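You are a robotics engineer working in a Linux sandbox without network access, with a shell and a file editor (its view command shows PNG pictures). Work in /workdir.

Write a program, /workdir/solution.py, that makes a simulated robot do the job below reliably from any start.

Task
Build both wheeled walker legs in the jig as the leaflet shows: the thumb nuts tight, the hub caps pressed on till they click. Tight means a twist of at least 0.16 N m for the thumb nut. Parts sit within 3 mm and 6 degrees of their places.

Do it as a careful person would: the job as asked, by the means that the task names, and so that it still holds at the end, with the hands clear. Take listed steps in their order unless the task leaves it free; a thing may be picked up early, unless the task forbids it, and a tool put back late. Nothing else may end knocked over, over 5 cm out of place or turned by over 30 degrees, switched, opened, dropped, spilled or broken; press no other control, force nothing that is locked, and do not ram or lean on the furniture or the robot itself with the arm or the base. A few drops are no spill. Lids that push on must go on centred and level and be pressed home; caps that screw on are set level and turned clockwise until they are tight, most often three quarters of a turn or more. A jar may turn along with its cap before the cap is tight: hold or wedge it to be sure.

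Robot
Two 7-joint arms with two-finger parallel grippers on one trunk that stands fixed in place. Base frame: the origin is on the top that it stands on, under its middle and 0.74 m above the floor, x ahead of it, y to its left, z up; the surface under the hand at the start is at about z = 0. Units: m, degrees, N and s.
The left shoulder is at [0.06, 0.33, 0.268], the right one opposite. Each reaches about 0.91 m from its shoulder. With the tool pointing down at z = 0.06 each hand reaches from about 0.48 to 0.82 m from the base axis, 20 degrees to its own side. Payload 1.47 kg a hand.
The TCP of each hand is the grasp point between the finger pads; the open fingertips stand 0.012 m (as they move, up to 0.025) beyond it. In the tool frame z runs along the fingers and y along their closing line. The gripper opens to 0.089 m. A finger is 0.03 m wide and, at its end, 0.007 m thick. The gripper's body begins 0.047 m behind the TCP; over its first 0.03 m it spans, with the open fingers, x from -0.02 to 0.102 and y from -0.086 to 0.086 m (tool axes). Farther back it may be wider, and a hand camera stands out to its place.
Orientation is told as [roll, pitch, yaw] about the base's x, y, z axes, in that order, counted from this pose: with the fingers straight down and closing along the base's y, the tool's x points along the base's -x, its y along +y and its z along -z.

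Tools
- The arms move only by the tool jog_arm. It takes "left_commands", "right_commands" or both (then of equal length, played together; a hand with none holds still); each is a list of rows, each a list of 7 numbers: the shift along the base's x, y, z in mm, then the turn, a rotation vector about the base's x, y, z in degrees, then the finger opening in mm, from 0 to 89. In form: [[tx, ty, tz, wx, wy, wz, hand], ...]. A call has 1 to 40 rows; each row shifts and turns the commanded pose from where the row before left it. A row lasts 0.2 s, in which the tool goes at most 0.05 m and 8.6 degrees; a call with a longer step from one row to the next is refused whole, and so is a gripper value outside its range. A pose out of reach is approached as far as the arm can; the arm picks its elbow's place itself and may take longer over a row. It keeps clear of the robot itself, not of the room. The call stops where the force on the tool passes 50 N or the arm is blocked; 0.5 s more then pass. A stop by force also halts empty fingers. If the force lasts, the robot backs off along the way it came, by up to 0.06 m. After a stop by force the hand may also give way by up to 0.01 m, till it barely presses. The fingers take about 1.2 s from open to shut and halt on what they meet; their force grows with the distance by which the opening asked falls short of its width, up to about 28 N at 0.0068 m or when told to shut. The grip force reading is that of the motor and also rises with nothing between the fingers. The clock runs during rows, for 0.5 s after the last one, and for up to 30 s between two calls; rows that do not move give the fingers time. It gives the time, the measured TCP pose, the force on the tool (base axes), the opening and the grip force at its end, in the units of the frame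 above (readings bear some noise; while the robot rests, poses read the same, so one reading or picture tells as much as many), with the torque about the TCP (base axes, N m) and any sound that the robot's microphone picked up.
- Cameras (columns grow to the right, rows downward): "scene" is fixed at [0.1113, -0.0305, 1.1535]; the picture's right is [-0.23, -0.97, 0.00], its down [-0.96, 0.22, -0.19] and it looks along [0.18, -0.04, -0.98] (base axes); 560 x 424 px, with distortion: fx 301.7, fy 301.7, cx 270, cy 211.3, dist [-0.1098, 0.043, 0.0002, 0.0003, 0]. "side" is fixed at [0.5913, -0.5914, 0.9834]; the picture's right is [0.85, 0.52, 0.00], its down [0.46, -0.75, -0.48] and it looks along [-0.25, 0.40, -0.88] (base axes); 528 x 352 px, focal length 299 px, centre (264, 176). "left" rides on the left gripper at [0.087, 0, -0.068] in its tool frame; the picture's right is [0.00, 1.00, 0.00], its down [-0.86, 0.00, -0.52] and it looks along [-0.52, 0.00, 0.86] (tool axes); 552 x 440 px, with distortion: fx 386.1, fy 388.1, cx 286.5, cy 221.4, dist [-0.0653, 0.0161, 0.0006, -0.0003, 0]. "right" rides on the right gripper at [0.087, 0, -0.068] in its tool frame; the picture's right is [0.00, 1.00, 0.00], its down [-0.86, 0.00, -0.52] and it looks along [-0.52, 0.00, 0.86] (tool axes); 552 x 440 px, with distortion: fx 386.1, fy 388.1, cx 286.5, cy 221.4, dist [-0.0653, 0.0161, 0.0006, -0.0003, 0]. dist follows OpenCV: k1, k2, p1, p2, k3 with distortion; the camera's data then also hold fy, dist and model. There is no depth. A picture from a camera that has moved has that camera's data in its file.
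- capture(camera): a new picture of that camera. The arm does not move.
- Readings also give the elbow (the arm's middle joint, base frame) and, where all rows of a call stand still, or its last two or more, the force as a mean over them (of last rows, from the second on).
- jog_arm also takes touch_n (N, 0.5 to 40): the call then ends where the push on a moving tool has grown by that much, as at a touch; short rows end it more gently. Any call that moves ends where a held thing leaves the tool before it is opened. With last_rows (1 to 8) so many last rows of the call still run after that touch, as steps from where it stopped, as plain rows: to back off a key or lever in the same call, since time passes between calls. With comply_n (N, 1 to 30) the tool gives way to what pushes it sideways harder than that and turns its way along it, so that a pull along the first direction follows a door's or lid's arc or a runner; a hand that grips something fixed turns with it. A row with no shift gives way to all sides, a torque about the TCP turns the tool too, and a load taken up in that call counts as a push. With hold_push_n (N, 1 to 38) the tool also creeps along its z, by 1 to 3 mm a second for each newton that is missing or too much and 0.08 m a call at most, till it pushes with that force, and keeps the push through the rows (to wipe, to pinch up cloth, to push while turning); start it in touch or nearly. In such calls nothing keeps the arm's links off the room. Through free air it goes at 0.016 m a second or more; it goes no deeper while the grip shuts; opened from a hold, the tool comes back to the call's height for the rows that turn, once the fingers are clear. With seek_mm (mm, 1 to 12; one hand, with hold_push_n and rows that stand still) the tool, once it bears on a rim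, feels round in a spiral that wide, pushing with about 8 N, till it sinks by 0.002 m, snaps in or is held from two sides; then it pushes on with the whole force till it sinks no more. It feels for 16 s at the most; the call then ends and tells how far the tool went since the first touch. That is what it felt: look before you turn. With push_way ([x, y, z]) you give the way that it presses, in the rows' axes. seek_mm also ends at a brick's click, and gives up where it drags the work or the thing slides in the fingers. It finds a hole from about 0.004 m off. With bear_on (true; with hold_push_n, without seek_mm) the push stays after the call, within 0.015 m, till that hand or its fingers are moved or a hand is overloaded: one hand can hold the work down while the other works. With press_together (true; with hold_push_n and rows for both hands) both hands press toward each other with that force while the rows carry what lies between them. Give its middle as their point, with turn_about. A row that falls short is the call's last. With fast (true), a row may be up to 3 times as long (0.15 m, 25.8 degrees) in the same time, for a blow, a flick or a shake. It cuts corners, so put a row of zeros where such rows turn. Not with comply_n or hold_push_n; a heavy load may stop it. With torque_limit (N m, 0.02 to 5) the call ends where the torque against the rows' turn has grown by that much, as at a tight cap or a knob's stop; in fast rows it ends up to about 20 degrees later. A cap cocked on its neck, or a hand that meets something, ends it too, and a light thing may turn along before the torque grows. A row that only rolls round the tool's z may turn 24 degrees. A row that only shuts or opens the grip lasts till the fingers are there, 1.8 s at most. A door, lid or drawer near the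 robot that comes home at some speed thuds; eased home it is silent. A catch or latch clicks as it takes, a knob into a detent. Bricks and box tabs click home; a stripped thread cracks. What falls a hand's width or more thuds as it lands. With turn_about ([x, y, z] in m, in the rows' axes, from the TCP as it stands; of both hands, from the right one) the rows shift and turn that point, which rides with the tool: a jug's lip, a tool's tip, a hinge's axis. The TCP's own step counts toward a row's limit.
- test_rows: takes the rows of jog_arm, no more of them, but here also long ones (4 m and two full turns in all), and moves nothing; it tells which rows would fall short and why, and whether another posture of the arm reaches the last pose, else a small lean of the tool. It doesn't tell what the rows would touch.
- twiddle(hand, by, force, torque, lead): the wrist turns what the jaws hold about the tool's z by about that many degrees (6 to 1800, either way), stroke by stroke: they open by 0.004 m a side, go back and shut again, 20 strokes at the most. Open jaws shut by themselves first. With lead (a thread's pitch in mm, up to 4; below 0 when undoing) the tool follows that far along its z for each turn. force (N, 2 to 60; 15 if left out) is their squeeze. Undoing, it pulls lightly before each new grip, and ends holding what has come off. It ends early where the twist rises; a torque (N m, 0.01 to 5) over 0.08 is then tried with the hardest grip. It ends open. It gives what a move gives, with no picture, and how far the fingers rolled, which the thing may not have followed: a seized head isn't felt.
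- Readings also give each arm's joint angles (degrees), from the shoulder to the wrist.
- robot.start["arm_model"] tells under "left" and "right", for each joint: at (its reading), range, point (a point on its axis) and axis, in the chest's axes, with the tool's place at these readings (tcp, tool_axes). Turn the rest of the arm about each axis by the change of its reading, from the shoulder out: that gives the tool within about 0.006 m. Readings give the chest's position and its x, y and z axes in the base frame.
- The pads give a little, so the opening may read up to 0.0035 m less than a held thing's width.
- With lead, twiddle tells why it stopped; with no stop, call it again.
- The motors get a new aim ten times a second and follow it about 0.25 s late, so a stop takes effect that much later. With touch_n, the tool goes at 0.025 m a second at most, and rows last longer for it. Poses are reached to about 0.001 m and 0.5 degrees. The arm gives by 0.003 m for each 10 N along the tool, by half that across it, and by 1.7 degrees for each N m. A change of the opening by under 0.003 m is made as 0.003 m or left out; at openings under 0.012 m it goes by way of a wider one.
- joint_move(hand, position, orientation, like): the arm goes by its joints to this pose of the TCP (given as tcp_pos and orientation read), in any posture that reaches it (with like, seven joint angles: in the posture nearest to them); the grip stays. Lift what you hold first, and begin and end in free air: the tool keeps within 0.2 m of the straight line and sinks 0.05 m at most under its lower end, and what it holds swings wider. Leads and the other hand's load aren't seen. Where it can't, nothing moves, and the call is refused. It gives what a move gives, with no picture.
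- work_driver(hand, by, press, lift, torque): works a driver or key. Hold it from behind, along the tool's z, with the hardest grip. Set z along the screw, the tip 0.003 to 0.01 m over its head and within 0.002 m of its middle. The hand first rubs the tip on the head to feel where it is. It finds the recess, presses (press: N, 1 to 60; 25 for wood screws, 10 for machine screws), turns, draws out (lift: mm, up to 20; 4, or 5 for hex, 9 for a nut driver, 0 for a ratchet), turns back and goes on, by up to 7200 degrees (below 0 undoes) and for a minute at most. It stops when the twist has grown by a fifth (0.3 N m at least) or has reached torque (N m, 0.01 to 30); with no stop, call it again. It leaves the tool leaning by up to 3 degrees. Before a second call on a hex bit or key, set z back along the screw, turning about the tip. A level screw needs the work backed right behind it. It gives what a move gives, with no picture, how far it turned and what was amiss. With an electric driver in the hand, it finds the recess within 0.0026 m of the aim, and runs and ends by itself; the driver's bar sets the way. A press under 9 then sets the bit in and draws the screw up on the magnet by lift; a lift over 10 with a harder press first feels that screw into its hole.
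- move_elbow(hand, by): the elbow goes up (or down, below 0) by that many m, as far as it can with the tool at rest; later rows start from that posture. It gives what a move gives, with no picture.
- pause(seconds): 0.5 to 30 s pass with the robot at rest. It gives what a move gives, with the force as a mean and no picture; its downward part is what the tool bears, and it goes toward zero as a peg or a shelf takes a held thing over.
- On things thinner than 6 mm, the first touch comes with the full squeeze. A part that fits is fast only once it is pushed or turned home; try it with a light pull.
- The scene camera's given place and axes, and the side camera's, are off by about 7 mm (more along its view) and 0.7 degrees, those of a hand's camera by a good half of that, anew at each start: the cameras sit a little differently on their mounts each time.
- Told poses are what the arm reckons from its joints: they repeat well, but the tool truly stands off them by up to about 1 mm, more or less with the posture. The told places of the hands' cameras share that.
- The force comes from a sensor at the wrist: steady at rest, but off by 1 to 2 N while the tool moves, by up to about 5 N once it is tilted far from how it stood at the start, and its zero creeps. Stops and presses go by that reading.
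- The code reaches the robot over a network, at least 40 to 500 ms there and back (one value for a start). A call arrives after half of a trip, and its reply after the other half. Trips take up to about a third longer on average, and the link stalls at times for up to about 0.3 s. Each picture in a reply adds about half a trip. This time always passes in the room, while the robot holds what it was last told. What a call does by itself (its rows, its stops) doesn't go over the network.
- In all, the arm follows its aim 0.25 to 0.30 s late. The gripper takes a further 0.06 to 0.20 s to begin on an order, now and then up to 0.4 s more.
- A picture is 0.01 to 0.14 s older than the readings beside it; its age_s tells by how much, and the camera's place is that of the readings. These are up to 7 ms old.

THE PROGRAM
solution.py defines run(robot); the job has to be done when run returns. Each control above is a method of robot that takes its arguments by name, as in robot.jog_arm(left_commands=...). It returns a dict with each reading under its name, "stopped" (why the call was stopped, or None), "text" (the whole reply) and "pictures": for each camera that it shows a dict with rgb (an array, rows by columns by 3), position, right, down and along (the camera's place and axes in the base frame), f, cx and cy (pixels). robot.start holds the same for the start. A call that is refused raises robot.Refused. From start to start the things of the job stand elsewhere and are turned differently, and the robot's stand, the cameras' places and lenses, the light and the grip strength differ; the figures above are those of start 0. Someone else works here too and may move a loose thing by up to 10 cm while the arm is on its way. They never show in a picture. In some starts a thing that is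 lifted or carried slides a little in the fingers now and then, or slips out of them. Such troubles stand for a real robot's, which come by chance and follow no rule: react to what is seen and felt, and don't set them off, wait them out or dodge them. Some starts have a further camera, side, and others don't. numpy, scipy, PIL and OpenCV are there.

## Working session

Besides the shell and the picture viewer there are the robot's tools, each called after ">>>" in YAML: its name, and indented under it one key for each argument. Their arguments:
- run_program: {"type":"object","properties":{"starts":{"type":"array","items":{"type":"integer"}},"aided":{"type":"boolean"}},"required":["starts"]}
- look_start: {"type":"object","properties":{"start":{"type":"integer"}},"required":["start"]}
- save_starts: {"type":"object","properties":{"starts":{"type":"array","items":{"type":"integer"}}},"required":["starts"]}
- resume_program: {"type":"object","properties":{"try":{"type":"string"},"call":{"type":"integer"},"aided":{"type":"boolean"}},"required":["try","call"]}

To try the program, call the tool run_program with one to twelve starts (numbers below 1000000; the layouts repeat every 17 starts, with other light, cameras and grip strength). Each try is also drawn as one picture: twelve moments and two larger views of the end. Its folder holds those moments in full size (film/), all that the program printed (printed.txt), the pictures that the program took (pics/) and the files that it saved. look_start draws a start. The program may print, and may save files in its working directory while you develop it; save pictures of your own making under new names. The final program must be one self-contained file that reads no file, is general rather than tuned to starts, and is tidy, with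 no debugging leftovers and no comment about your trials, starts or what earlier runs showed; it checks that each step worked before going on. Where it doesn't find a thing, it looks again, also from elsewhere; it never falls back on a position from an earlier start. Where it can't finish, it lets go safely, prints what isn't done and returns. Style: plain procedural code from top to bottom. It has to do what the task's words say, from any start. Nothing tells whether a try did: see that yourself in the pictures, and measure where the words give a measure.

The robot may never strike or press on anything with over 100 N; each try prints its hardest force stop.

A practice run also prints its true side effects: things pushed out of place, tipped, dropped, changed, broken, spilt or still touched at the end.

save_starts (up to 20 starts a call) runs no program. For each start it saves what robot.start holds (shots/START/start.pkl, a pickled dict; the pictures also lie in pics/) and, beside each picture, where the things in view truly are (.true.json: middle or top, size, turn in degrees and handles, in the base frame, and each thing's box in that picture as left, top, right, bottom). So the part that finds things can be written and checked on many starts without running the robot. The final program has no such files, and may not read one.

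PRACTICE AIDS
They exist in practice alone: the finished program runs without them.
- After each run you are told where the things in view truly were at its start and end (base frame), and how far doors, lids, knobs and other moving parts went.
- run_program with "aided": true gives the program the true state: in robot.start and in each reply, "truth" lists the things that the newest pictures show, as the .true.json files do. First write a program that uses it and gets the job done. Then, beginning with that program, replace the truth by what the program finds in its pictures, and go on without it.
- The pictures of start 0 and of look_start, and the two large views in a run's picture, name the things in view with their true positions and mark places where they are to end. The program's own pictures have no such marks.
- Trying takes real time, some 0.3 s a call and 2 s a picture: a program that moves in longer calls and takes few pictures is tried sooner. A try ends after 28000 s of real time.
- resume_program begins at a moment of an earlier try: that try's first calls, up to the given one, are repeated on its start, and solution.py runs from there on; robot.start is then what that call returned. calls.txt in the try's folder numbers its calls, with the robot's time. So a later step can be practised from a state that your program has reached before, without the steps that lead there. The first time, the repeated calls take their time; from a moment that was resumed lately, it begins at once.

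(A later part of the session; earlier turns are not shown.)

```bash
cd /workdir; python3 -c "
import json,pickle
for s in range(17):
    t=json.load(open(f'shots/{s}/pics/000_scene.true.json'))['things']
    st=pickle.load(open(f'shots/{s}/start.pkl','rb'))
    print('---',s,'L',st['left_tcp_pos'],st['left_orientation'],'R',st['right_tcp_pos'],st['right_orientation'],st['chest position'], st['pictures']['scene']['position'], st['pictures']['scene']['f'], st['pictures']['left']['f'],st['pictures']['left']['rgb'].shape)
    for x in sorted(t,key=lambda x:x['name']): print('   ',x['name'],x['centre'],x['size'],x['yaw'],x['tilt'],x['foot_top_z'], 'box' in x)
"
python3 -c "
import cv2,numpy as np,pickle
ims=[]
for s in range(17):
    st=pickle.load(open(f'/workdir/shots/{s}/start.pkl','rb'))
    im=st['pictures']['scene']['rgb'][:,:,::-1]
    ims.append(cv2.resize(im,(560,424)))
ims.append(ims[0]*0)
for k in range(3):
    cv2.imwrite(f'/workdir/pics/sc{k}.png',np.vstack([np.hstack(ims[k*6:k*6+3]),np.hstack(ims[k*6+3:k*6+6])]))
"
```

```text
--- 0 L [0.3888, -0.0428, 0.2785] [0.0, 0.0, 0.0] R [0.3665, -0.5054, 0.3528] [0.0, 0.0, 0.0] [-0.0001, -0.0001, 0.2679] [ 0.1113 -0.0305  1.1535] 301.7 386.1 (440, 552, 3)
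    ball bearing [0.445, 0.237, 0.024] [0.022, 0.022, 0.007] -95.0 0 [0.02, 0.027] False
    ball bearing [0.556, -0.514, 0.024] [0.022, 0.022, 0.007] -120.0 0 [0.02, 0.027] False
    ball bearing [0.527, -0.565, 0.024] [0.022, 0.022, 0.007] -120.0 0 [0.02, 0.027] False
    hub cap [0.539, 0.198, 0.013] [0.046, 0.046, 0.026] 164.0 0 [0.0, 0.026] True
    hub cap [0.276, -0.489, 0.013] [0.046, 0.046, 0.026] -62.0 0 [0.0, 0.026] True
    left parts board [0.445, 0.237, 0.013] [0.17, 0.055, 0.026] -95.0 0 [0.0, 0.026] True
    right parts board [0.556, -0.514, 0.013] [0.17, 0.055, 0.026] -120.0 0 [0.0, 0.026] True
    spacer [0.441, 0.179, 0.026] [0.016, 0.015, 0.012] -95.0 0 [0.02, 0.032] False
    spacer [0.585, -0.464, 0.026] [0.016, 0.015, 0.012] -120.0 0 [0.02, 0.032] False
    thumb nut [0.348, 0.183, 0.006] [0.026, 0.026, 0.012] 147.0 0 [0.0, 0.013] True
    thumb nut [0.268, -0.575, 0.006] [0.026, 0.026, 0.012] 3.0 0 [0.0, 0.013] True
    walker leaflet [0.679, -0.16, 0.133] [0.42, 0.193, 0.265] -90.0 0 [0.0, 0.265] True
    walker leg [0.387, -0.331, 0.045] [0.032, 0.27, 0.09] -98.0 0 [0.0, 0.09] True
    walker leg [0.31, -0.399, 0.045] [0.032, 0.27, 0.09] -90.0 0 [0.0, 0.09] True
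    walker wheel [0.127, 0.144, 0.018] [0.125, 0.125, 0.036] 109.0 0 [0.0, 0.036] True
    walker wheel [0.412, 0.06, 0.018] [0.125, 0.125, 0.036] -83.0 0 [0.0, 0.036] True
--- 1 L [0.5068, -0.0241, 0.2564] [0.0, 0.0, 0.0] R [0.3538, -0.4285, 0.3456] [0.0, 0.0, 0.0] [0.0, -0.0001, 0.268] [-8.800e-02 -7.000e-04  7.859e-01] 277.1 386.1 (440, 552, 3)
    ball bearing [0.444, 0.362, 0.024] [0.022, 0.022, 0.007] -90.0 0 [0.02, 0.027] True
    ball bearing [0.444, 0.42, 0.024] [0.022, 0.022, 0.007] -90.0 0 [0.02, 0.027] True
    ball bearing [0.431, -0.429, 0.024] [0.022, 0.022, 0.007] -94.0 0 [0.02, 0.027] True
    ball bearing [0.426, -0.487, 0.024] [0.022, 0.022, 0.007] -94.0 0 [0.02, 0.027] True
    hub cap [0.677, 0.299, 0.013] [0.046, 0.046, 0.026] 150.0 0 [0.0, 0.026] True
    hub cap [0.548, -0.374, 0.013] [0.046, 0.046, 0.026] -5.0 0 [0.0, 0.026] True
    right parts board [0.431, -0.429, 0.013] [0.17, 0.055, 0.026] -94.0 0 [0.0, 0.026] True
    spacer [0.443, 0.304, 0.026] [0.016, 0.015, 0.012] -90.0 0 [0.02, 0.032] True
    spacer [0.435, -0.371, 0.026] [0.016, 0.015, 0.012] -94.0 0 [0.02, 0.032] True
    thumb nut [0.217, 0.089, 0.006] [0.026, 0.026, 0.012] 112.0 0 [0.0, 0.013] True
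    thumb nut [0.271, -0.474, 0.006] [0.026, 0.026, 0.012] -174.0 0 [0.0, 0.013] False
    walker leaflet [0.679, -0.06, 0.133] [0.42, 0.193, 0.265] -90.0 0 [0.0, 0.265] True
    walker leg [0.397, -0.22, 0.045] [0.032, 0.27, 0.09] -88.0 0 [0.0, 0.09] True
    walker leg [0.423, -0.298, 0.045] [0.032, 0.27, 0.09] -87.0 0 [0.0, 0.09] True
    walker wheel [0.206, 0.231, 0.018] [0.125, 0.125, 0.036] -154.0 0 [0.0, 0.036] True
    walker wheel [0.398, 0.141, 0.018] [0.125, 0.125, 0.036] -117.0 0 [0.0, 0.036] True
--- 2 L [0.3881, -0.0534, 0.317] [0.0, 0.0, 0.0] R [0.3567, -0.4106, 0.3199] [0.0, 0.0, 0.1] [0.0001, -0.0001, 0.2679] [-0.0799 -0.2737  1.4676] 518.0 386.1 (440, 552, 3)
    ball bearing [0.379, 0.281, 0.024] [0.022, 0.022, 0.007] -75.0 0 [0.02, 0.027] True
    ball bearing [0.363, 0.336, 0.024] [0.022, 0.022, 0.007] -75.0 0 [0.02, 0.027] True
    ball bearing [0.351, -0.496, 0.024] [0.022, 0.022, 0.007] -110.0 0 [0.02, 0.027] True
    ball bearing [0.331, -0.55, 0.024] [0.022, 0.022, 0.007] -110.0 0 [0.02, 0.027] True
    hub cap [0.135, 0.044, 0.013] [0.046, 0.046, 0.026] -81.0 0 [0.0, 0.026] True
    hub cap [0.54, -0.559, 0.013] [0.046, 0.046, 0.026] -159.0 0 [0.0, 0.026] True
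    right parts board [0.351, -0.496, 0.013] [0.17, 0.055, 0.026] -110.0 0 [0.0, 0.026] True
    spacer [0.394, 0.225, 0.026] [0.016, 0.015, 0.012] -75.0 0 [0.02, 0.032] True
    spacer [0.37, -0.442, 0.026] [0.016, 0.015, 0.012] -110.0 0 [0.02, 0.032] False
    thumb nut [0.344, 0.063, 0.006] [0.026, 0.026, 0.012] 25.0 0 [0.0, 0.013] True
    thumb nut [0.226, -0.443, 0.006] [0.026, 0.026, 0.012] 61.0 0 [0.0, 0.013] True
    walker leaflet [0.672, -0.191, 0.133] [0.42, 0.193, 0.265] -89.0 0 [0.0, 0.265] True
    walker leg [0.275, -0.268, 0.045] [0.032, 0.27, 0.09] -85.0 0 [0.0, 0.09] True
    walker leg [0.349, -0.337, 0.045] [0.032, 0.27, 0.09] -87.0 0 [0.0, 0.09] True
    walker wheel [0.611, 0.251, 0.018] [0.125, 0.125, 0.036] -85.0 0 [0.0, 0.036] True
    walker wheel [0.457, 0.085, 0.018] [0.125, 0.125, 0.036] 74.0 0 [0.0, 0.036] True
--- 3 L [0.3904, 0.0313, 0.2938] [0.0, 0.0, -0.1] R [0.3355, -0.3182, 0.3496] [0.0, 0.0, 0.0] [0.0003, 0.0, 0.2682] [-0.0881  0.0027  0.7856] 315.4 386.1 (440, 552, 3)
    ball bearing [0.423, 0.421, 0.024] [0.022, 0.022, 0.007] -82.0 0 [0.02, 0.027] True
    ball bearing [0.415, 0.479, 0.024] [0.022, 0.022, 0.007] -82.0 0 [0.02, 0.027] True
    ball bearing [0.41, -0.317, 0.024] [0.022, 0.022, 0.007] -92.0 0 [0.02, 0.027] True
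    ball bearing [0.408, -0.375, 0.024] [0.022, 0.022, 0.007] -92.0 0 [0.02, 0.027] True
    hub cap [0.593, 0.369, 0.013] [0.046, 0.046, 0.026] 17.0 0 [0.0, 0.026] True
    hub cap [0.195, -0.359, 0.013] [0.046, 0.046, 0.026] -148.0 0 [0.0, 0.026] True
    right parts board [0.41, -0.317, 0.013] [0.17, 0.055, 0.026] -92.0 0 [0.0, 0.026] True
    spacer [0.432, 0.364, 0.026] [0.016, 0.015, 0.012] -82.0 0 [0.02, 0.032] True
    spacer [0.412, -0.259, 0.026] [0.016, 0.015, 0.012] -92.0 0 [0.02, 0.032] True
    thumb nut [0.542, 0.294, 0.006] [0.026, 0.026, 0.012] 91.0 0 [0.0, 0.013] True
    thumb nut [0.6, -0.315, 0.006] [0.026, 0.026, 0.012] -30.0 0 [0.0, 0.013] True
    walker leaflet [0.608, 0.002, 0.133] [0.42, 0.193, 0.265] -88.0 0 [0.0, 0.265] True
    walker leg [0.327, -0.177, 0.045] [0.032, 0.27, 0.09] -90.0 0 [0.0, 0.09] True
    walker leg [0.297, -0.373, 0.045] [0.032, 0.27, 0.09] 172.0 0 [0.0, 0.09] True
    walker wheel [0.251, 0.447, 0.018] [0.125, 0.125, 0.036] 19.0 0 [0.0, 0.036] True
    walker wheel [0.405, 0.188, 0.018] [0.125, 0.125, 0.036] -66.0 0 [0.0, 0.036] True
--- 4 L [0.4623, -0.0278, 0.3204] [0.0, -0.1, 0.0] R [0.322, -0.4786, 0.3088] [0.0, -0.1, 0.0] [0.0, -0.0, 0.2681] [ 0.0598 -0.2074  1.1575] 452.0 386.1 (440, 552, 3)
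    ball bearing [0.344, 0.282, 0.024] [0.022, 0.022, 0.007] -72.0 0 [0.02, 0.027] True
    ball bearing [0.327, 0.337, 0.024] [0.022, 0.022, 0.007] -72.0 0 [0.02, 0.027] True
    ball bearing [0.341, -0.476, 0.024] [0.022, 0.022, 0.007] -84.0 0 [0.02, 0.027] True
    ball bearing [0.348, -0.534, 0.024] [0.022, 0.022, 0.007] -84.0 0 [0.02, 0.027] True
    hub cap [0.562, 0.207, 0.013] [0.046, 0.046, 0.026] 169.0 0 [0.0, 0.026] True
    hub cap [0.517, -0.562, 0.013] [0.046, 0.046, 0.026] 70.0 0 [0.0, 0.026] False
    right parts board [0.341, -0.476, 0.013] [0.17, 0.055, 0.026] -84.0 0 [0.0, 0.026] True
    spacer [0.362, 0.227, 0.026] [0.016, 0.015, 0.012] -72.0 0 [0.02, 0.032] True
    spacer [0.335, -0.418, 0.026] [0.016, 0.015, 0.012] -84.0 0 [0.02, 0.032] True
    thumb nut [0.282, 0.159, 0.006] [0.026, 0.026, 0.012] -118.0 0 [0.0, 0.013] True
    thumb nut [0.6, -0.442, 0.006] [0.026, 0.026, 0.012] 7.0 0 [0.0, 0.013] True
    walker leaflet [0.629, -0.11, 0.133] [0.42, 0.193, 0.265] -90.0 0 [0.0, 0.265] True
    walker leg [0.341, -0.316, 0.045] [0.032, 0.27, 0.09] -81.0 0 [0.0, 0.09] True
    walker leg [0.2, -0.556, 0.045] [0.032, 0.27, 0.09] 152.0 0 [0.0, 0.09] True
    walker wheel [0.128, 0.129, 0.018] [0.125, 0.125, 0.036] 17.0 0 [0.0, 0.036] True
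    walker wheel [0.405, 0.087, 0.018] [0.125, 0.125, 0.036] -152.0 0 [0.0, 0.036] True
--- 5 L [0.4617, -0.0328, 0.2663] [0.0, -0.1, -0.1] R [0.4264, -0.4648, 0.2797] [0.0, 0.0, 0.0] [0.0001, -0.0, 0.2681] [-9.690e-02  7.000e-04  7.778e-01] 299.4 386.1 (440, 552, 3)
    ball bearing [0.506, 0.394, 0.024] [0.022, 0.022, 0.007] -54.0 0 [0.02, 0.027] True
    ball bearing [0.472, 0.44, 0.024] [0.022, 0.022, 0.007] -54.0 0 [0.02, 0.027] True
    ball bearing [0.314, -0.426, 0.024] [0.022, 0.022, 0.007] -90.0 0 [0.02, 0.027] False
    ball bearing [0.313, -0.484, 0.024] [0.022, 0.022, 0.007] -90.0 0 [0.02, 0.027] False
    hub cap [0.372, 0.176, 0.013] [0.046, 0.046, 0.026] 149.0 0 [0.0, 0.026] True
    hub cap [0.214, -0.376, 0.013] [0.046, 0.046, 0.026] -78.0 0 [0.0, 0.026] True
    right parts board [0.314, -0.426, 0.013] [0.17, 0.055, 0.026] -90.0 0 [0.0, 0.026] True
    spacer [0.54, 0.347, 0.026] [0.016, 0.015, 0.012] -54.0 0 [0.02, 0.032] True
    spacer [0.314, -0.368, 0.026] [0.016, 0.015, 0.012] -90.0 0 [0.02, 0.032] True
    thumb nut [0.171, -0.032, 0.006] [0.026, 0.026, 0.012] 163.0 0 [0.0, 0.013] True
    thumb nut [0.236, -0.3, 0.006] [0.026, 0.026, 0.012] 151.0 0 [0.0, 0.013] True
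    walker leaflet [0.615, -0.01, 0.133] [0.42, 0.193, 0.265] -92.0 0 [0.0, 0.265] True
    walker leg [0.495, -0.435, 0.045] [0.032, 0.27, 0.09] -162.0 0 [0.0, 0.09] True
    walker leg [0.241, -0.18, 0.045] [0.032, 0.27, 0.09] -122.0 0 [0.0, 0.09] True
    walker wheel [0.227, 0.452, 0.018] [0.125, 0.125, 0.036] 116.0 0 [0.0, 0.036] True
    walker wheel [0.057, 0.174, 0.018] [0.125, 0.125, 0.036] -169.0 0 [0.0, 0.036] True
--- 6 L [0.4625, -0.0186, 0.2559] [0.0, 0.0, 0.0] R [0.3661, -0.5199, 0.2753] [0.1, 0.1, 0.0] [0.0001, 0.0001, 0.2681] [-0.121  -0.3921  1.4585] 518.0 386.1 (440, 552, 3)
    ball bearing [0.386, 0.28, 0.024] [0.022, 0.022, 0.007] -68.0 0 [0.02, 0.027] True
    ball bearing [0.365, 0.334, 0.024] [0.022, 0.022, 0.007] -68.0 0 [0.02, 0.027] True
    ball bearing [0.353, -0.487, 0.024] [0.022, 0.022, 0.007] -67.0 0 [0.02, 0.027] True
    ball bearing [0.376, -0.54, 0.024] [0.022, 0.022, 0.007] -67.0 0 [0.02, 0.027] False
    hub cap [0.564, 0.219, 0.013] [0.046, 0.046, 0.026] 49.0 0 [0.0, 0.026] True
    hub cap [0.489, -0.593, 0.013] [0.046, 0.046, 0.026] -38.0 0 [0.0, 0.026] False
    right parts board [0.353, -0.487, 0.013] [0.17, 0.055, 0.026] -67.0 0 [0.0, 0.026] True
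    spacer [0.408, 0.227, 0.026] [0.016, 0.015, 0.012] -68.0 0 [0.02, 0.032] True
    spacer [0.33, -0.433, 0.026] [0.016, 0.015, 0.012] -67.0 0 [0.02, 0.032] True
    thumb nut [0.246, 0.038, 0.006] [0.026, 0.026, 0.012] 9.0 0 [0.0, 0.013] True
    thumb nut [0.26, -0.54, 0.006] [0.026, 0.026, 0.012] -60.0 0 [0.0, 0.013] True
    walker leaflet [0.629, -0.115, 0.133] [0.42, 0.193, 0.265] -91.0 0 [0.0, 0.265] True
    walker leg [0.287, -0.295, 0.045] [0.032, 0.27, 0.09] 80.0 0 [0.0, 0.09] False
    walker leg [0.115, -0.435, 0.045] [0.032, 0.27, 0.09] 100.0 0 [0.0, 0.09] True
    walker wheel [0.133, 0.173, 0.018] [0.125, 0.125, 0.036] 43.0 0 [0.0, 0.036] True
    walker wheel [0.38, 0.086, 0.018] [0.125, 0.125, 0.036] 24.0 0 [0.0, 0.036] True
--- 7 L [0.5424, 0.0361, 0.3026] [0.0, 0.1, -0.1] R [0.4355, -0.403, 0.2609] [0.0, 0.0, 0.0] [-0.0, 0.0002, 0.2679] [ 0.0589 -0.1417  1.1636] 463.5 386.1 (440, 552, 3)
    ball bearing [0.443, 0.333, 0.024] [0.022, 0.022, 0.007] -99.0 0 [0.02, 0.027] True
    ball bearing [0.452, 0.39, 0.024] [0.022, 0.022, 0.007] -99.0 0 [0.02, 0.027] True
    ball bearing [0.539, -0.359, 0.024] [0.022, 0.022, 0.007] -111.0 0 [0.02, 0.027] True
    ball bearing [0.518, -0.413, 0.024] [0.022, 0.022, 0.007] -111.0 0 [0.02, 0.027] False
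    hub cap [0.536, 0.276, 0.013] [0.046, 0.046, 0.026] 71.0 0 [0.0, 0.026] True
    hub cap [0.354, -0.492, 0.013] [0.046, 0.046, 0.026] -24.0 0 [0.0, 0.026] False
    right parts board [0.539, -0.359, 0.013] [0.17, 0.055, 0.026] -111.0 0 [0.0, 0.026] True
    spacer [0.435, 0.276, 0.026] [0.016, 0.015, 0.012] -99.0 0 [0.02, 0.032] True
    spacer [0.56, -0.305, 0.026] [0.016, 0.015, 0.012] -111.0 0 [0.02, 0.032] True
    thumb nut [0.338, 0.312, 0.006] [0.026, 0.026, 0.012] -157.0 0 [0.0, 0.013] True
    thumb nut [0.486, -0.194, 0.006] [0.026, 0.026, 0.012] -132.0 0 [0.0, 0.013] True
    walker leaflet [0.664, -0.015, 0.133] [0.42, 0.193, 0.265] -93.0 0 [0.0, 0.265] True
    walker leg [0.217, -0.04, 0.045] [0.032, 0.27, 0.09] -4.0 0 [0.0, 0.09] True
    walker leg [0.261, -0.255, 0.045] [0.032, 0.27, 0.09] -84.0 0 [0.0, 0.09] True
    walker wheel [0.095, 0.17, 0.018] [0.125, 0.125, 0.036] -16.0 0 [0.0, 0.036] True
    walker wheel [0.426, 0.145, 0.018] [0.125, 0.125, 0.036] -30.0 0 [0.0, 0.036] True
--- 8 L [0.388, -0.0539, 0.2912] [0.0, 0.0, 0.0] R [0.3672, -0.5256, 0.3315] [0.0, 0.0, 0.1] [-0.0, -0.0, 0.2681] [ 0.639  -0.068   1.1032] 448.5 386.1 (440, 552, 3)
    ball bearing [0.447, 0.37, 0.024] [0.022, 0.022, 0.007] -60.0 0 [0.02, 0.027] True
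    ball bearing [0.418, 0.42, 0.024] [0.022, 0.022, 0.007] -60.0 0 [0.02, 0.027] True
    ball bearing [0.46, -0.349, 0.024] [0.022, 0.022, 0.007] -84.0 0 [0.02, 0.027] True
    ball bearing [0.465, -0.406, 0.024] [0.022, 0.022, 0.007] -84.0 0 [0.02, 0.027] True
    hub cap [0.623, 0.269, 0.013] [0.046, 0.046, 0.026] 103.0 0 [0.0, 0.026] True
    hub cap [0.424, -0.481, 0.013] [0.046, 0.046, 0.026] 14.0 0 [0.0, 0.026] True
    right parts board [0.46, -0.349, 0.013] [0.17, 0.055, 0.026] -84.0 0 [0.0, 0.026] True
    spacer [0.476, 0.32, 0.026] [0.016, 0.015, 0.012] -60.0 0 [0.02, 0.032] True
    spacer [0.454, -0.291, 0.026] [0.016, 0.015, 0.012] -84.0 0 [0.02, 0.032] True
    thumb nut [0.356, 0.133, 0.006] [0.026, 0.026, 0.012] 46.0 0 [0.0, 0.013] True
    thumb nut [0.333, -0.398, 0.006] [0.026, 0.026, 0.012] 85.0 0 [0.0, 0.013] True
    walker leaflet [0.678, -0.078, 0.133] [0.42, 0.193, 0.265] -89.0 0 [0.0, 0.265] True
    walker leg [0.389, -0.209, 0.045] [0.032, 0.27, 0.09] 87.0 0 [0.0, 0.09] True
    walker leg [0.27, -0.418, 0.045] [0.032, 0.27, 0.09] 176.0 0 [0.0, 0.09] True
    walker wheel [0.235, 0.218, 0.018] [0.125, 0.125, 0.036] 125.0 0 [0.0, 0.036] True
    walker wheel [0.48, 0.153, 0.018] [0.125, 0.125, 0.036] -96.0 0 [0.0, 0.036] True
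--- 9 L [0.4594, -0.0517, 0.2469] [0.0, 0.0, 0.0] R [0.3502, -0.4272, 0.3423] [0.0, -0.1, 0.0] [-0.0, 0.0002, 0.268] [-0.0899  0.0083  0.7844] 293.0 386.1 (440, 552, 3)
    ball bearing [0.399, 0.389, 0.024] [0.022, 0.022, 0.007] -98.0 0 [0.02, 0.027] True
    ball bearing [0.407, 0.446, 0.024] [0.022, 0.022, 0.007] -98.0 0 [0.02, 0.027] True
    ball bearing [0.371, -0.392, 0.024] [0.022, 0.022, 0.007] -73.0 0 [0.02, 0.027] True
    ball bearing [0.388, -0.448, 0.024] [0.022, 0.022, 0.007] -73.0 0 [0.02, 0.027] True
    hub cap [0.524, 0.415, 0.013] [0.046, 0.046, 0.026] -148.0 0 [0.0, 0.026] True
    hub cap [0.503, -0.245, 0.013] [0.046, 0.046, 0.026] 165.0 0 [0.0, 0.026] True
    right parts board [0.371, -0.392, 0.013] [0.17, 0.055, 0.026] -73.0 0 [0.0, 0.026] True
    spacer [0.391, 0.331, 0.026] [0.016, 0.015, 0.012] -98.0 0 [0.02, 0.032] True
    spacer [0.354, -0.337, 0.026] [0.016, 0.015, 0.012] -73.0 0 [0.02, 0.032] True
    thumb nut [0.218, 0.145, 0.006] [0.026, 0.026, 0.012] -40.0 0 [0.0, 0.013] True
    thumb nut [0.259, -0.327, 0.006] [0.026, 0.026, 0.012] 38.0 0 [0.0, 0.013] True
    walker leaflet [0.626, 0.032, 0.133] [0.42, 0.193, 0.265] -92.0 0 [0.0, 0.265] True
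    walker leg [0.306, -0.166, 0.045] [0.032, 0.27, 0.09] -96.0 0 [0.0, 0.09] True
    walker leg [0.31, -0.255, 0.045] [0.032, 0.27, 0.09] -86.0 0 [0.0, 0.09] True
    walker wheel [0.211, 0.404, 0.018] [0.125, 0.125, 0.036] -16.0 0 [0.0, 0.036] True
    walker wheel [0.42, 0.205, 0.018] [0.125, 0.125, 0.036] -90.0 0 [0.0, 0.036] True
--- 10 L [0.3779, 0.0993, 0.3018] [0.0, 0.1, -0.1] R [0.3396, -0.1944, 0.3525] [-0.1, 0.1, 0.0] [-0.0001, 0.0002, 0.268] [-0.0299 -0.1286  1.1332] 475.0 386.1 (440, 552, 3)
    ball bearing [0.315, 0.413, 0.024] [0.022, 0.022, 0.007] -89.0 0 [0.02, 0.027] True
    ball bearing [0.315, 0.471, 0.024] [0.022, 0.022, 0.007] -89.0 0 [0.02, 0.027] True
    ball bearing [0.233, -0.322, 0.024] [0.022, 0.022, 0.007] -119.0 0 [0.02, 0.027] True
    ball bearing [0.205, -0.373, 0.024] [0.022, 0.022, 0.007] -119.0 0 [0.02, 0.027] True
    hub cap [-0.002, 0.232, 0.013] [0.046, 0.046, 0.026] -74.0 0 [0.0, 0.026] True
    hub cap [0.049, -0.124, 0.013] [0.046, 0.046, 0.026] -112.0 0 [0.0, 0.026] True
    right parts board [0.233, -0.322, 0.013] [0.17, 0.055, 0.026] -119.0 0 [0.0, 0.026] True
    spacer [0.316, 0.355, 0.026] [0.016, 0.015, 0.012] -89.0 0 [0.02, 0.032] True
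    spacer [0.261, -0.272, 0.026] [0.016, 0.015, 0.012] -119.0 0 [0.02, 0.032] True
    thumb nut [0.267, 0.274, 0.006] [0.026, 0.026, 0.012] 43.0 0 [0.0, 0.013] True
    thumb nut [0.347, -0.037, 0.006] [0.026, 0.026, 0.012] -135.0 0 [0.0, 0.013] True
    walker leaflet [0.508, 0.08, 0.133] [0.42, 0.193, 0.265] -87.0 0 [0.0, 0.265] True
    walker leg [0.23, -0.085, 0.045] [0.032, 0.27, 0.09] -90.0 0 [0.0, 0.09] True
    walker leg [0.229, -0.146, 0.045] [0.032, 0.27, 0.09] -92.0 0 [0.0, 0.09] True
    walker wheel [0.454, 0.465, 0.018] [0.125, 0.125, 0.036] 104.0 0 [0.0, 0.036] True
    walker wheel [0.121, 0.452, 0.018] [0.125, 0.125, 0.036] -180.0 0 [0.0, 0.036] True
--- 11 L [0.3896, -0.0458, 0.2936] [0.0, 0.0, 0.0] R [0.3899, -0.5082, 0.3136] [0.0, 0.0, 0.1] [-0.0001, -0.0, 0.2679] [-0.0945  0.0031  0.7798] 246.6 386.1 (440, 552, 3)
    ball bearing [0.405, 0.354, 0.024] [0.022, 0.022, 0.007] -95.0 0 [0.02, 0.027] True
    ball bearing [0.409, 0.412, 0.024] [0.022, 0.022, 0.007] -95.0 0 [0.02, 0.027] True
    ball bearing [0.322, -0.426, 0.024] [0.022, 0.022, 0.007] -99.0 0 [0.02, 0.027] False
    ball bearing [0.313, -0.484, 0.024] [0.022, 0.022, 0.007] -99.0 0 [0.02, 0.027] False
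    hub cap [0.174, 0.158, 0.013] [0.046, 0.046, 0.026] 136.0 0 [0.0, 0.026] True
    hub cap [0.469, -0.495, 0.013] [0.046, 0.046, 0.026] 119.0 0 [0.0, 0.026] True
    right parts board [0.322, -0.426, 0.013] [0.17, 0.055, 0.026] -99.0 0 [0.0, 0.026] True
    spacer [0.4, 0.297, 0.026] [0.016, 0.015, 0.012] -95.0 0 [0.02, 0.032] False
    spacer [0.331, -0.369, 0.026] [0.016, 0.015, 0.012] -99.0 0 [0.02, 0.032] True
    thumb nut [0.569, 0.276, 0.006] [0.026, 0.026, 0.012] 9.0 0 [0.0, 0.013] True
    thumb nut [0.458, -0.24, 0.006] [0.026, 0.026, 0.012] 81.0 0 [0.0, 0.013] True
    walker leaflet [0.624, -0.066, 0.133] [0.42, 0.193, 0.265] -92.0 0 [0.0, 0.265] True
    walker leg [0.176, -0.157, 0.045] [0.032, 0.27, 0.09] 78.0 0 [0.0, 0.09] True
    walker leg [0.264, -0.246, 0.045] [0.032, 0.27, 0.09] -95.0 0 [0.0, 0.09] True
    walker wheel [0.214, 0.426, 0.018] [0.125, 0.125, 0.036] -143.0 0 [0.0, 0.036] True
    walker wheel [0.415, 0.164, 0.018] [0.125, 0.125, 0.036] -141.0 0 [0.0, 0.036] True
--- 12 L [0.4621, -0.0194, 0.2702] [-0.2, 0.0, 0.2] R [0.4033, -0.4981, 0.3197] [0.0, 0.0, 0.0] [0.0, -0.0001, 0.2679] [-0.0945 -0.0189  0.782 ] 291.9 386.1 (440, 552, 3)
    ball bearing [0.501, 0.249, 0.024] [0.022, 0.022, 0.007] -74.0 0 [0.02, 0.027] True
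    ball bearing [0.485, 0.305, 0.024] [0.022, 0.022, 0.007] -74.0 0 [0.02, 0.027] True
    ball bearing [0.442, -0.553, 0.024] [0.022, 0.022, 0.007] -92.0 0 [0.02, 0.027] False
    ball bearing [0.44, -0.611, 0.024] [0.022, 0.022, 0.007] -92.0 0 [0.02, 0.027] False
    hub cap [0.377, 0.17, 0.013] [0.046, 0.046, 0.026] -144.0 0 [0.0, 0.026] True
    hub cap [0.361, -0.61, 0.013] [0.046, 0.046, 0.026] -162.0 0 [0.0, 0.026] False
    right parts board [0.442, -0.553, 0.013] [0.17, 0.055, 0.026] -92.0 0 [0.0, 0.026] True
    spacer [0.517, 0.193, 0.026] [0.016, 0.015, 0.012] -74.0 0 [0.02, 0.032] True
    spacer [0.444, -0.495, 0.026] [0.016, 0.015, 0.012] -92.0 0 [0.02, 0.032] True
    thumb nut [0.218, 0.006, 0.006] [0.026, 0.026, 0.012] 154.0 0 [0.0, 0.013] True
    thumb nut [0.597, -0.463, 0.006] [0.026, 0.026, 0.012] 99.0 0 [0.0, 0.013] True
    walker leaflet [0.667, -0.144, 0.133] [0.42, 0.193, 0.265] -88.0 0 [0.0, 0.265] True
    walker leg [0.395, -0.329, 0.045] [0.032, 0.27, 0.09] -94.0 0 [0.0, 0.09] True
    walker leg [0.378, -0.403, 0.045] [0.032, 0.27, 0.09] -91.0 0 [0.0, 0.09] True
    walker wheel [0.186, 0.13, 0.018] [0.125, 0.125, 0.036] -144.0 0 [0.0, 0.036] True
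    walker wheel [0.434, 0.043, 0.018] [0.125, 0.125, 0.036] -162.0 0 [0.0, 0.036] True
--- 13 L [0.4599, -0.053, 0.2229] [0.0, 0.0, 0.0] R [0.3356, -0.5089, 0.3536] [0.0, -0.2, 0.1] [-0.0001, 0.0, 0.2682] [0.6007 0.017  1.2215] 445.4 386.1 (440, 552, 3)
    ball bearing [0.364, 0.239, 0.024] [0.022, 0.022, 0.007] -100.0 0 [0.02, 0.027] True
    ball bearing [0.374, 0.296, 0.024] [0.022, 0.022, 0.007] -100.0 0 [0.02, 0.027] True
    ball bearing [0.44, -0.427, 0.024] [0.022, 0.022, 0.007] -129.0 0 [0.02, 0.027] True
    ball bearing [0.403, -0.473, 0.024] [0.022, 0.022, 0.007] -129.0 0 [0.02, 0.027] True
    hub cap [0.527, 0.243, 0.013] [0.046, 0.046, 0.026] 172.0 0 [0.0, 0.026] True
    hub cap [0.321, -0.539, 0.013] [0.046, 0.046, 0.026] -173.0 0 [0.0, 0.026] True
    right parts board [0.44, -0.427, 0.013] [0.17, 0.055, 0.026] -129.0 0 [0.0, 0.026] True
    spacer [0.355, 0.182, 0.026] [0.016, 0.015, 0.012] -100.0 0 [0.02, 0.032] True
    spacer [0.476, -0.382, 0.026] [0.016, 0.015, 0.012] -129.0 0 [0.02, 0.032] True
    thumb nut [0.087, 0.221, 0.006] [0.026, 0.026, 0.012] -174.0 0 [0.0, 0.013] False
    thumb nut [0.244, -0.416, 0.006] [0.026, 0.026, 0.012] -159.0 0 [0.0, 0.013] True
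    walker leaflet [0.618, -0.054, 0.133] [0.42, 0.193, 0.265] -93.0 0 [0.0, 0.265] True
    walker leg [0.342, -0.238, 0.045] [0.032, 0.27, 0.09] -96.0 0 [0.0, 0.09] True
    walker leg [0.33, -0.3, 0.045] [0.032, 0.27, 0.09] -90.0 0 [0.0, 0.09] True
    walker wheel [0.196, 0.369, 0.018] [0.125, 0.125, 0.036] -168.0 0 [0.0, 0.036] True
    walker wheel [0.529, 0.407, 0.018] [0.125, 0.125, 0.036] -143.0 0 [0.0, 0.036] True
--- 14 L [0.3898, -0.0333, 0.279] [0.0, 0.0, -0.1] R [0.4449, -0.4606, 0.246] [0.2, 0.1, -0.3] [0.0001, -0.0, 0.2678] [-0.092  -0.0113  0.7828] 236.1 386.1 (440, 552, 3)
    ball bearing [0.426, 0.228, 0.024] [0.022, 0.022, 0.007] -93.0 0 [0.02, 0.027] True
    ball bearing [0.429, 0.285, 0.024] [0.022, 0.022, 0.007] -93.0 0 [0.02, 0.027] True
    ball bearing [0.403, -0.405, 0.024] [0.022, 0.022, 0.007] -118.0 0 [0.02, 0.027] True
    ball bearing [0.376, -0.457, 0.024] [0.022, 0.022, 0.007] -118.0 0 [0.02, 0.027] False
    hub cap [0.346, 0.416, 0.013] [0.046, 0.046, 0.026] 40.0 0 [0.0, 0.026] True
    hub cap [0.526, -0.418, 0.013] [0.046, 0.046, 0.026] -107.0 0 [0.0, 0.026] True
    right parts board [0.403, -0.405, 0.013] [0.17, 0.055, 0.026] -118.0 0 [0.0, 0.026] True
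    spacer [0.422, 0.17, 0.026] [0.016, 0.015, 0.012] -93.0 0 [0.02, 0.032] False
    spacer [0.43, -0.354, 0.026] [0.016, 0.015, 0.012] -118.0 0 [0.02, 0.032] False
    thumb nut [0.379, 0.1, 0.006] [0.026, 0.026, 0.012] -49.0 0 [0.0, 0.013] True
    thumb nut [0.591, -0.398, 0.006] [0.026, 0.026, 0.012] 128.0 0 [0.0, 0.013] True
    walker leaflet [0.668, -0.117, 0.133] [0.42, 0.193, 0.265] -92.0 0 [0.0, 0.265] True
    walker leg [0.344, -0.279, 0.045] [0.032, 0.27, 0.09] -93.0 0 [0.0, 0.09] True
    walker leg [0.265, -0.463, 0.045] [0.032, 0.27, 0.09] -177.0 0 [0.0, 0.09] True
    walker wheel [0.207, 0.243, 0.018] [0.125, 0.125, 0.036] 56.0 0 [0.0, 0.036] True
    walker wheel [0.588, 0.299, 0.018] [0.125, 0.125, 0.036] 145.0 0 [0.0, 0.036] True
--- 15 L [0.4574, -0.0715, 0.2495] [-0.1, -0.1, -0.1] R [0.3411, -0.4642, 0.3538] [0.2, -0.2, -0.3] [0.0001, -0.0001, 0.268] [-0.0934 -0.0167  0.7825] 269.5 386.1 (440, 552, 3)
    ball bearing [0.408, 0.218, 0.024] [0.022, 0.022, 0.007] -106.0 0 [0.02, 0.027] True
    ball bearing [0.425, 0.273, 0.024] [0.022, 0.022, 0.007] -106.0 0 [0.02, 0.027] True
    ball bearing [0.54, -0.504, 0.024] [0.022, 0.022, 0.007] -82.0 0 [0.02, 0.027] True
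    ball bearing [0.549, -0.561, 0.024] [0.022, 0.022, 0.007] -82.0 0 [0.02, 0.027] True
    hub cap [0.612, 0.183, 0.013] [0.046, 0.046, 0.026] 64.0 0 [0.0, 0.026] True
    hub cap [0.267, -0.499, 0.013] [0.046, 0.046, 0.026] -49.0 0 [0.0, 0.026] False
    left parts board [0.408, 0.218, 0.013] [0.17, 0.055, 0.026] -106.0 0 [0.0, 0.026] True
    spacer [0.392, 0.162, 0.026] [0.016, 0.015, 0.012] -106.0 0 [0.02, 0.032] True
    spacer [0.532, -0.446, 0.026] [0.016, 0.015, 0.012] -82.0 0 [0.02, 0.032] False
    thumb nut [0.224, -0.329, 0.006] [0.026, 0.026, 0.012] -169.0 0 [0.0, 0.013] False
    thumb nut [0.626, -0.62, 0.006] [0.026, 0.026, 0.012] -148.0 0 [0.0, 0.013] True
    walker leaflet [0.679, -0.16, 0.133] [0.42, 0.193, 0.265] -90.0 0 [0.0, 0.265] True
    walker leg [0.414, -0.332, 0.045] [0.032, 0.27, 0.09] -94.0 0 [0.0, 0.09] True
    walker leg [0.35, -0.408, 0.045] [0.032, 0.27, 0.09] -89.0 0 [0.0, 0.09] True
    walker wheel [0.129, 0.123, 0.018] [0.125, 0.125, 0.036] -100.0 0 [0.0, 0.036] True
    walker wheel [0.48, 0.026, 0.018] [0.125, 0.125, 0.036] 98.0 0 [0.0, 0.036] True
--- 16 L [0.3854, -0.0714, 0.3482] [0.0, 0.0, 0.0] R [0.3845, -0.5126, 0.3302] [0.0, 0.0, 0.0] [0.0, 0.0001, 0.268] [-0.088   0.0025  0.7858] 257.0 386.1 (440, 552, 3)
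    ball bearing [0.41, 0.373, 0.024] [0.022, 0.022, 0.007] -84.0 0 [0.02, 0.027] True
    ball bearing [0.404, 0.431, 0.024] [0.022, 0.022, 0.007] -84.0 0 [0.02, 0.027] True
    ball bearing [0.437, -0.48, 0.024] [0.022, 0.022, 0.007] -111.0 0 [0.02, 0.027] True
    ball bearing [0.416, -0.534, 0.024] [0.022, 0.022, 0.007] -111.0 0 [0.02, 0.027] True
    hub cap [0.528, 0.317, 0.013] [0.046, 0.046, 0.026] -122.0 0 [0.0, 0.026] True
    hub cap [0.286, -0.492, 0.013] [0.046, 0.046, 0.026] -16.0 0 [0.0, 0.026] False
    right parts board [0.437, -0.48, 0.013] [0.17, 0.055, 0.026] -111.0 0 [0.0, 0.026] True
    spacer [0.416, 0.315, 0.026] [0.016, 0.015, 0.012] -84.0 0 [0.02, 0.032] False
    spacer [0.458, -0.426, 0.026] [0.016, 0.015, 0.012] -111.0 0 [0.02, 0.032] True
    thumb nut [0.243, 0.099, 0.006] [0.026, 0.026, 0.012] 163.0 0 [0.0, 0.013] True
    thumb nut [0.311, -0.365, 0.006] [0.026, 0.026, 0.012] 81.0 0 [0.0, 0.013] True
    walker leaflet [0.661, -0.033, 0.133] [0.42, 0.193, 0.265] -86.0 0 [0.0, 0.265] True
    walker leg [0.394, -0.223, 0.045] [0.032, 0.27, 0.09] -90.0 0 [0.0, 0.09] True
    walker leg [0.568, -0.411, 0.045] [0.032, 0.27, 0.09] 173.0 0 [0.0, 0.09] True
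    walker wheel [0.25, 0.386, 0.018] [0.125, 0.125, 0.036] -44.0 0 [0.0, 0.036] True
    walker wheel [0.452, 0.159, 0.018] [0.125, 0.125, 0.036] -89.0 0 [0.0, 0.036] True
```

View /workdir/pics/sc0.png

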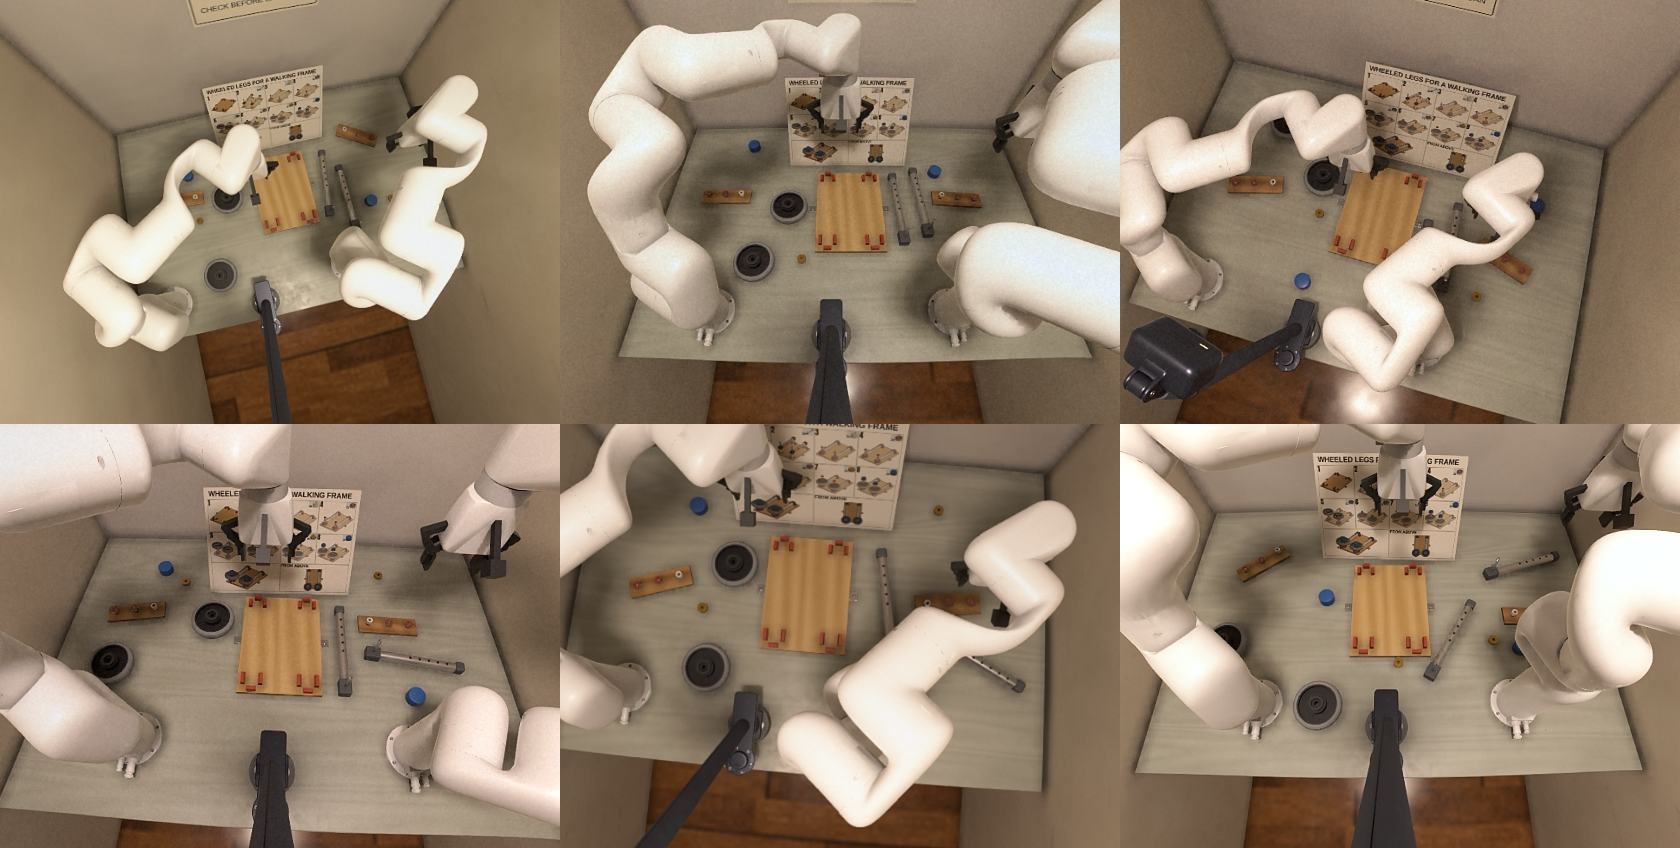

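View /workdir/pics/sc1.png

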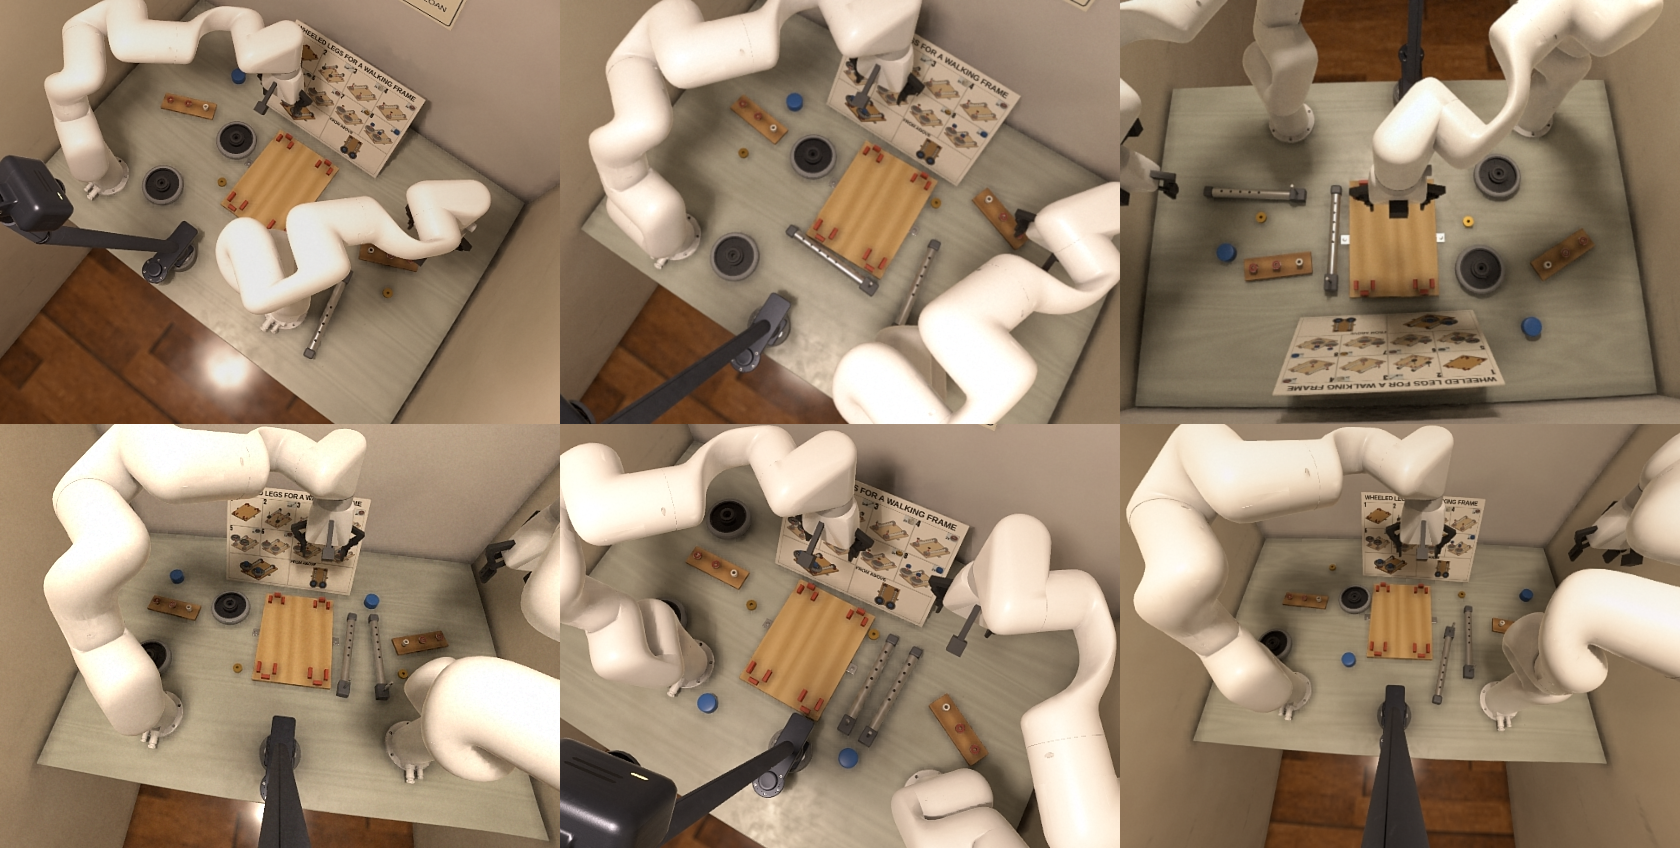

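View /workdir/pics/sc2.png

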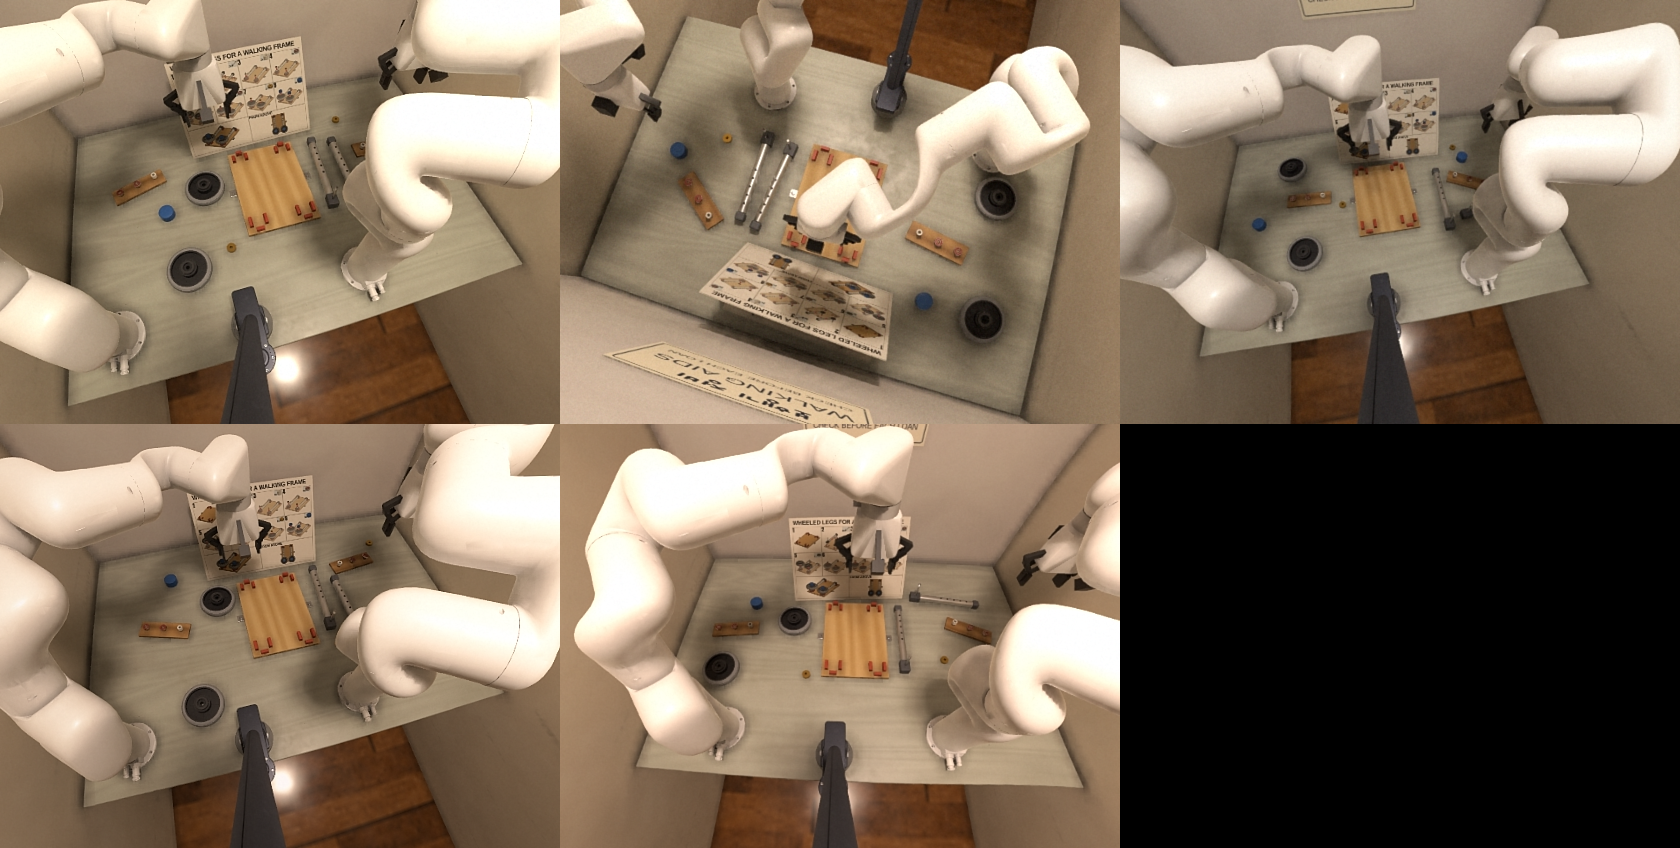

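```bash
mkdir -p /workdir/dev; cd /workdir; cat > dev/lib0.py <<'EOF'
import numpy as np, cv2, pickle, time
from scipy.spatial.transform import Rotation as Rot
R0 = np.diag([-1.0, 1.0, -1.0])
S = {}
def rot(rpy): return Rot.from_euler('xyz', rpy, degrees=True).as_matrix() @ R0
def note(r):
    S['r'] = r
    return r
def pose(h):
    r = S['r']
    return np.array(r[h+'_tcp_pos']), rot(r[h+'_orientation'])
def goto(robot, h, p, R, grip, step=0.04, **kw):
    p0, Ra = pose(h)
    d = np.array(p) - p0
    w = Rot.from_matrix(R @ Ra.T).as_rotvec(degrees=True)
    n = int(max(1, np.ceil(np.linalg.norm(d)/step), np.ceil(np.linalg.norm(w)/8)))
    rows = [list(d*1000/n)+list(w/n)+[grip]]*n
    rows = [[float(x) for x in r] for r in rows]
    r = note(robot.jog_arm(**{h+'_commands': rows}, **kw))
    if r['stopped']: print('STOP', r['stopped'])
    return r
def snap(robot, cam, name):
    r = robot.capture(camera=cam)
    pic = r['pictures'][cam]
    cv2.imwrite(name+'.png', pic['rgb'][:, :, ::-1])
    pickle.dump(r, open(name+'.pkl', 'wb'))
    return r
EOF
cat dev/lib0.py > solution.py; cat >> solution.py <<'EOF'
def run(robot):
    note(robot.start)
    print([m for m in dir(robot) if not m.startswith('_')])
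    print(robot.start.get('truth'))
    n = np.array([-0.81,0,0.587]); up = np.array([0.587,0,0.81])
    c = np.array([0.679,-0.16,0.133])
    R = rot([0,-23,0])
    def view(y,u,d,name):
        cam = c + np.array([0,y,0]) + up*u + n*d
        p = cam - R@np.array([0.087,0,-0.068])
        r = goto(robot,'left',p,R,89)
        print(r['text']); print(r.keys(), r['pictures'].keys())
        r = snap(robot,'left',name)
        print(r['text']); print(r.keys())
    view(0,0,0.36,'all')
    k=0
    for u in (0.075,-0.01):
        for y in (0.15,0.05,-0.05,-0.15):
            view(y,u,0.165,'c%d'%k); k+=1
    for y in (-0.1,0.1):
        view(y,-0.07,0.19,'c%d'%k); k+=1
EOF
```

```text
(no output)
```

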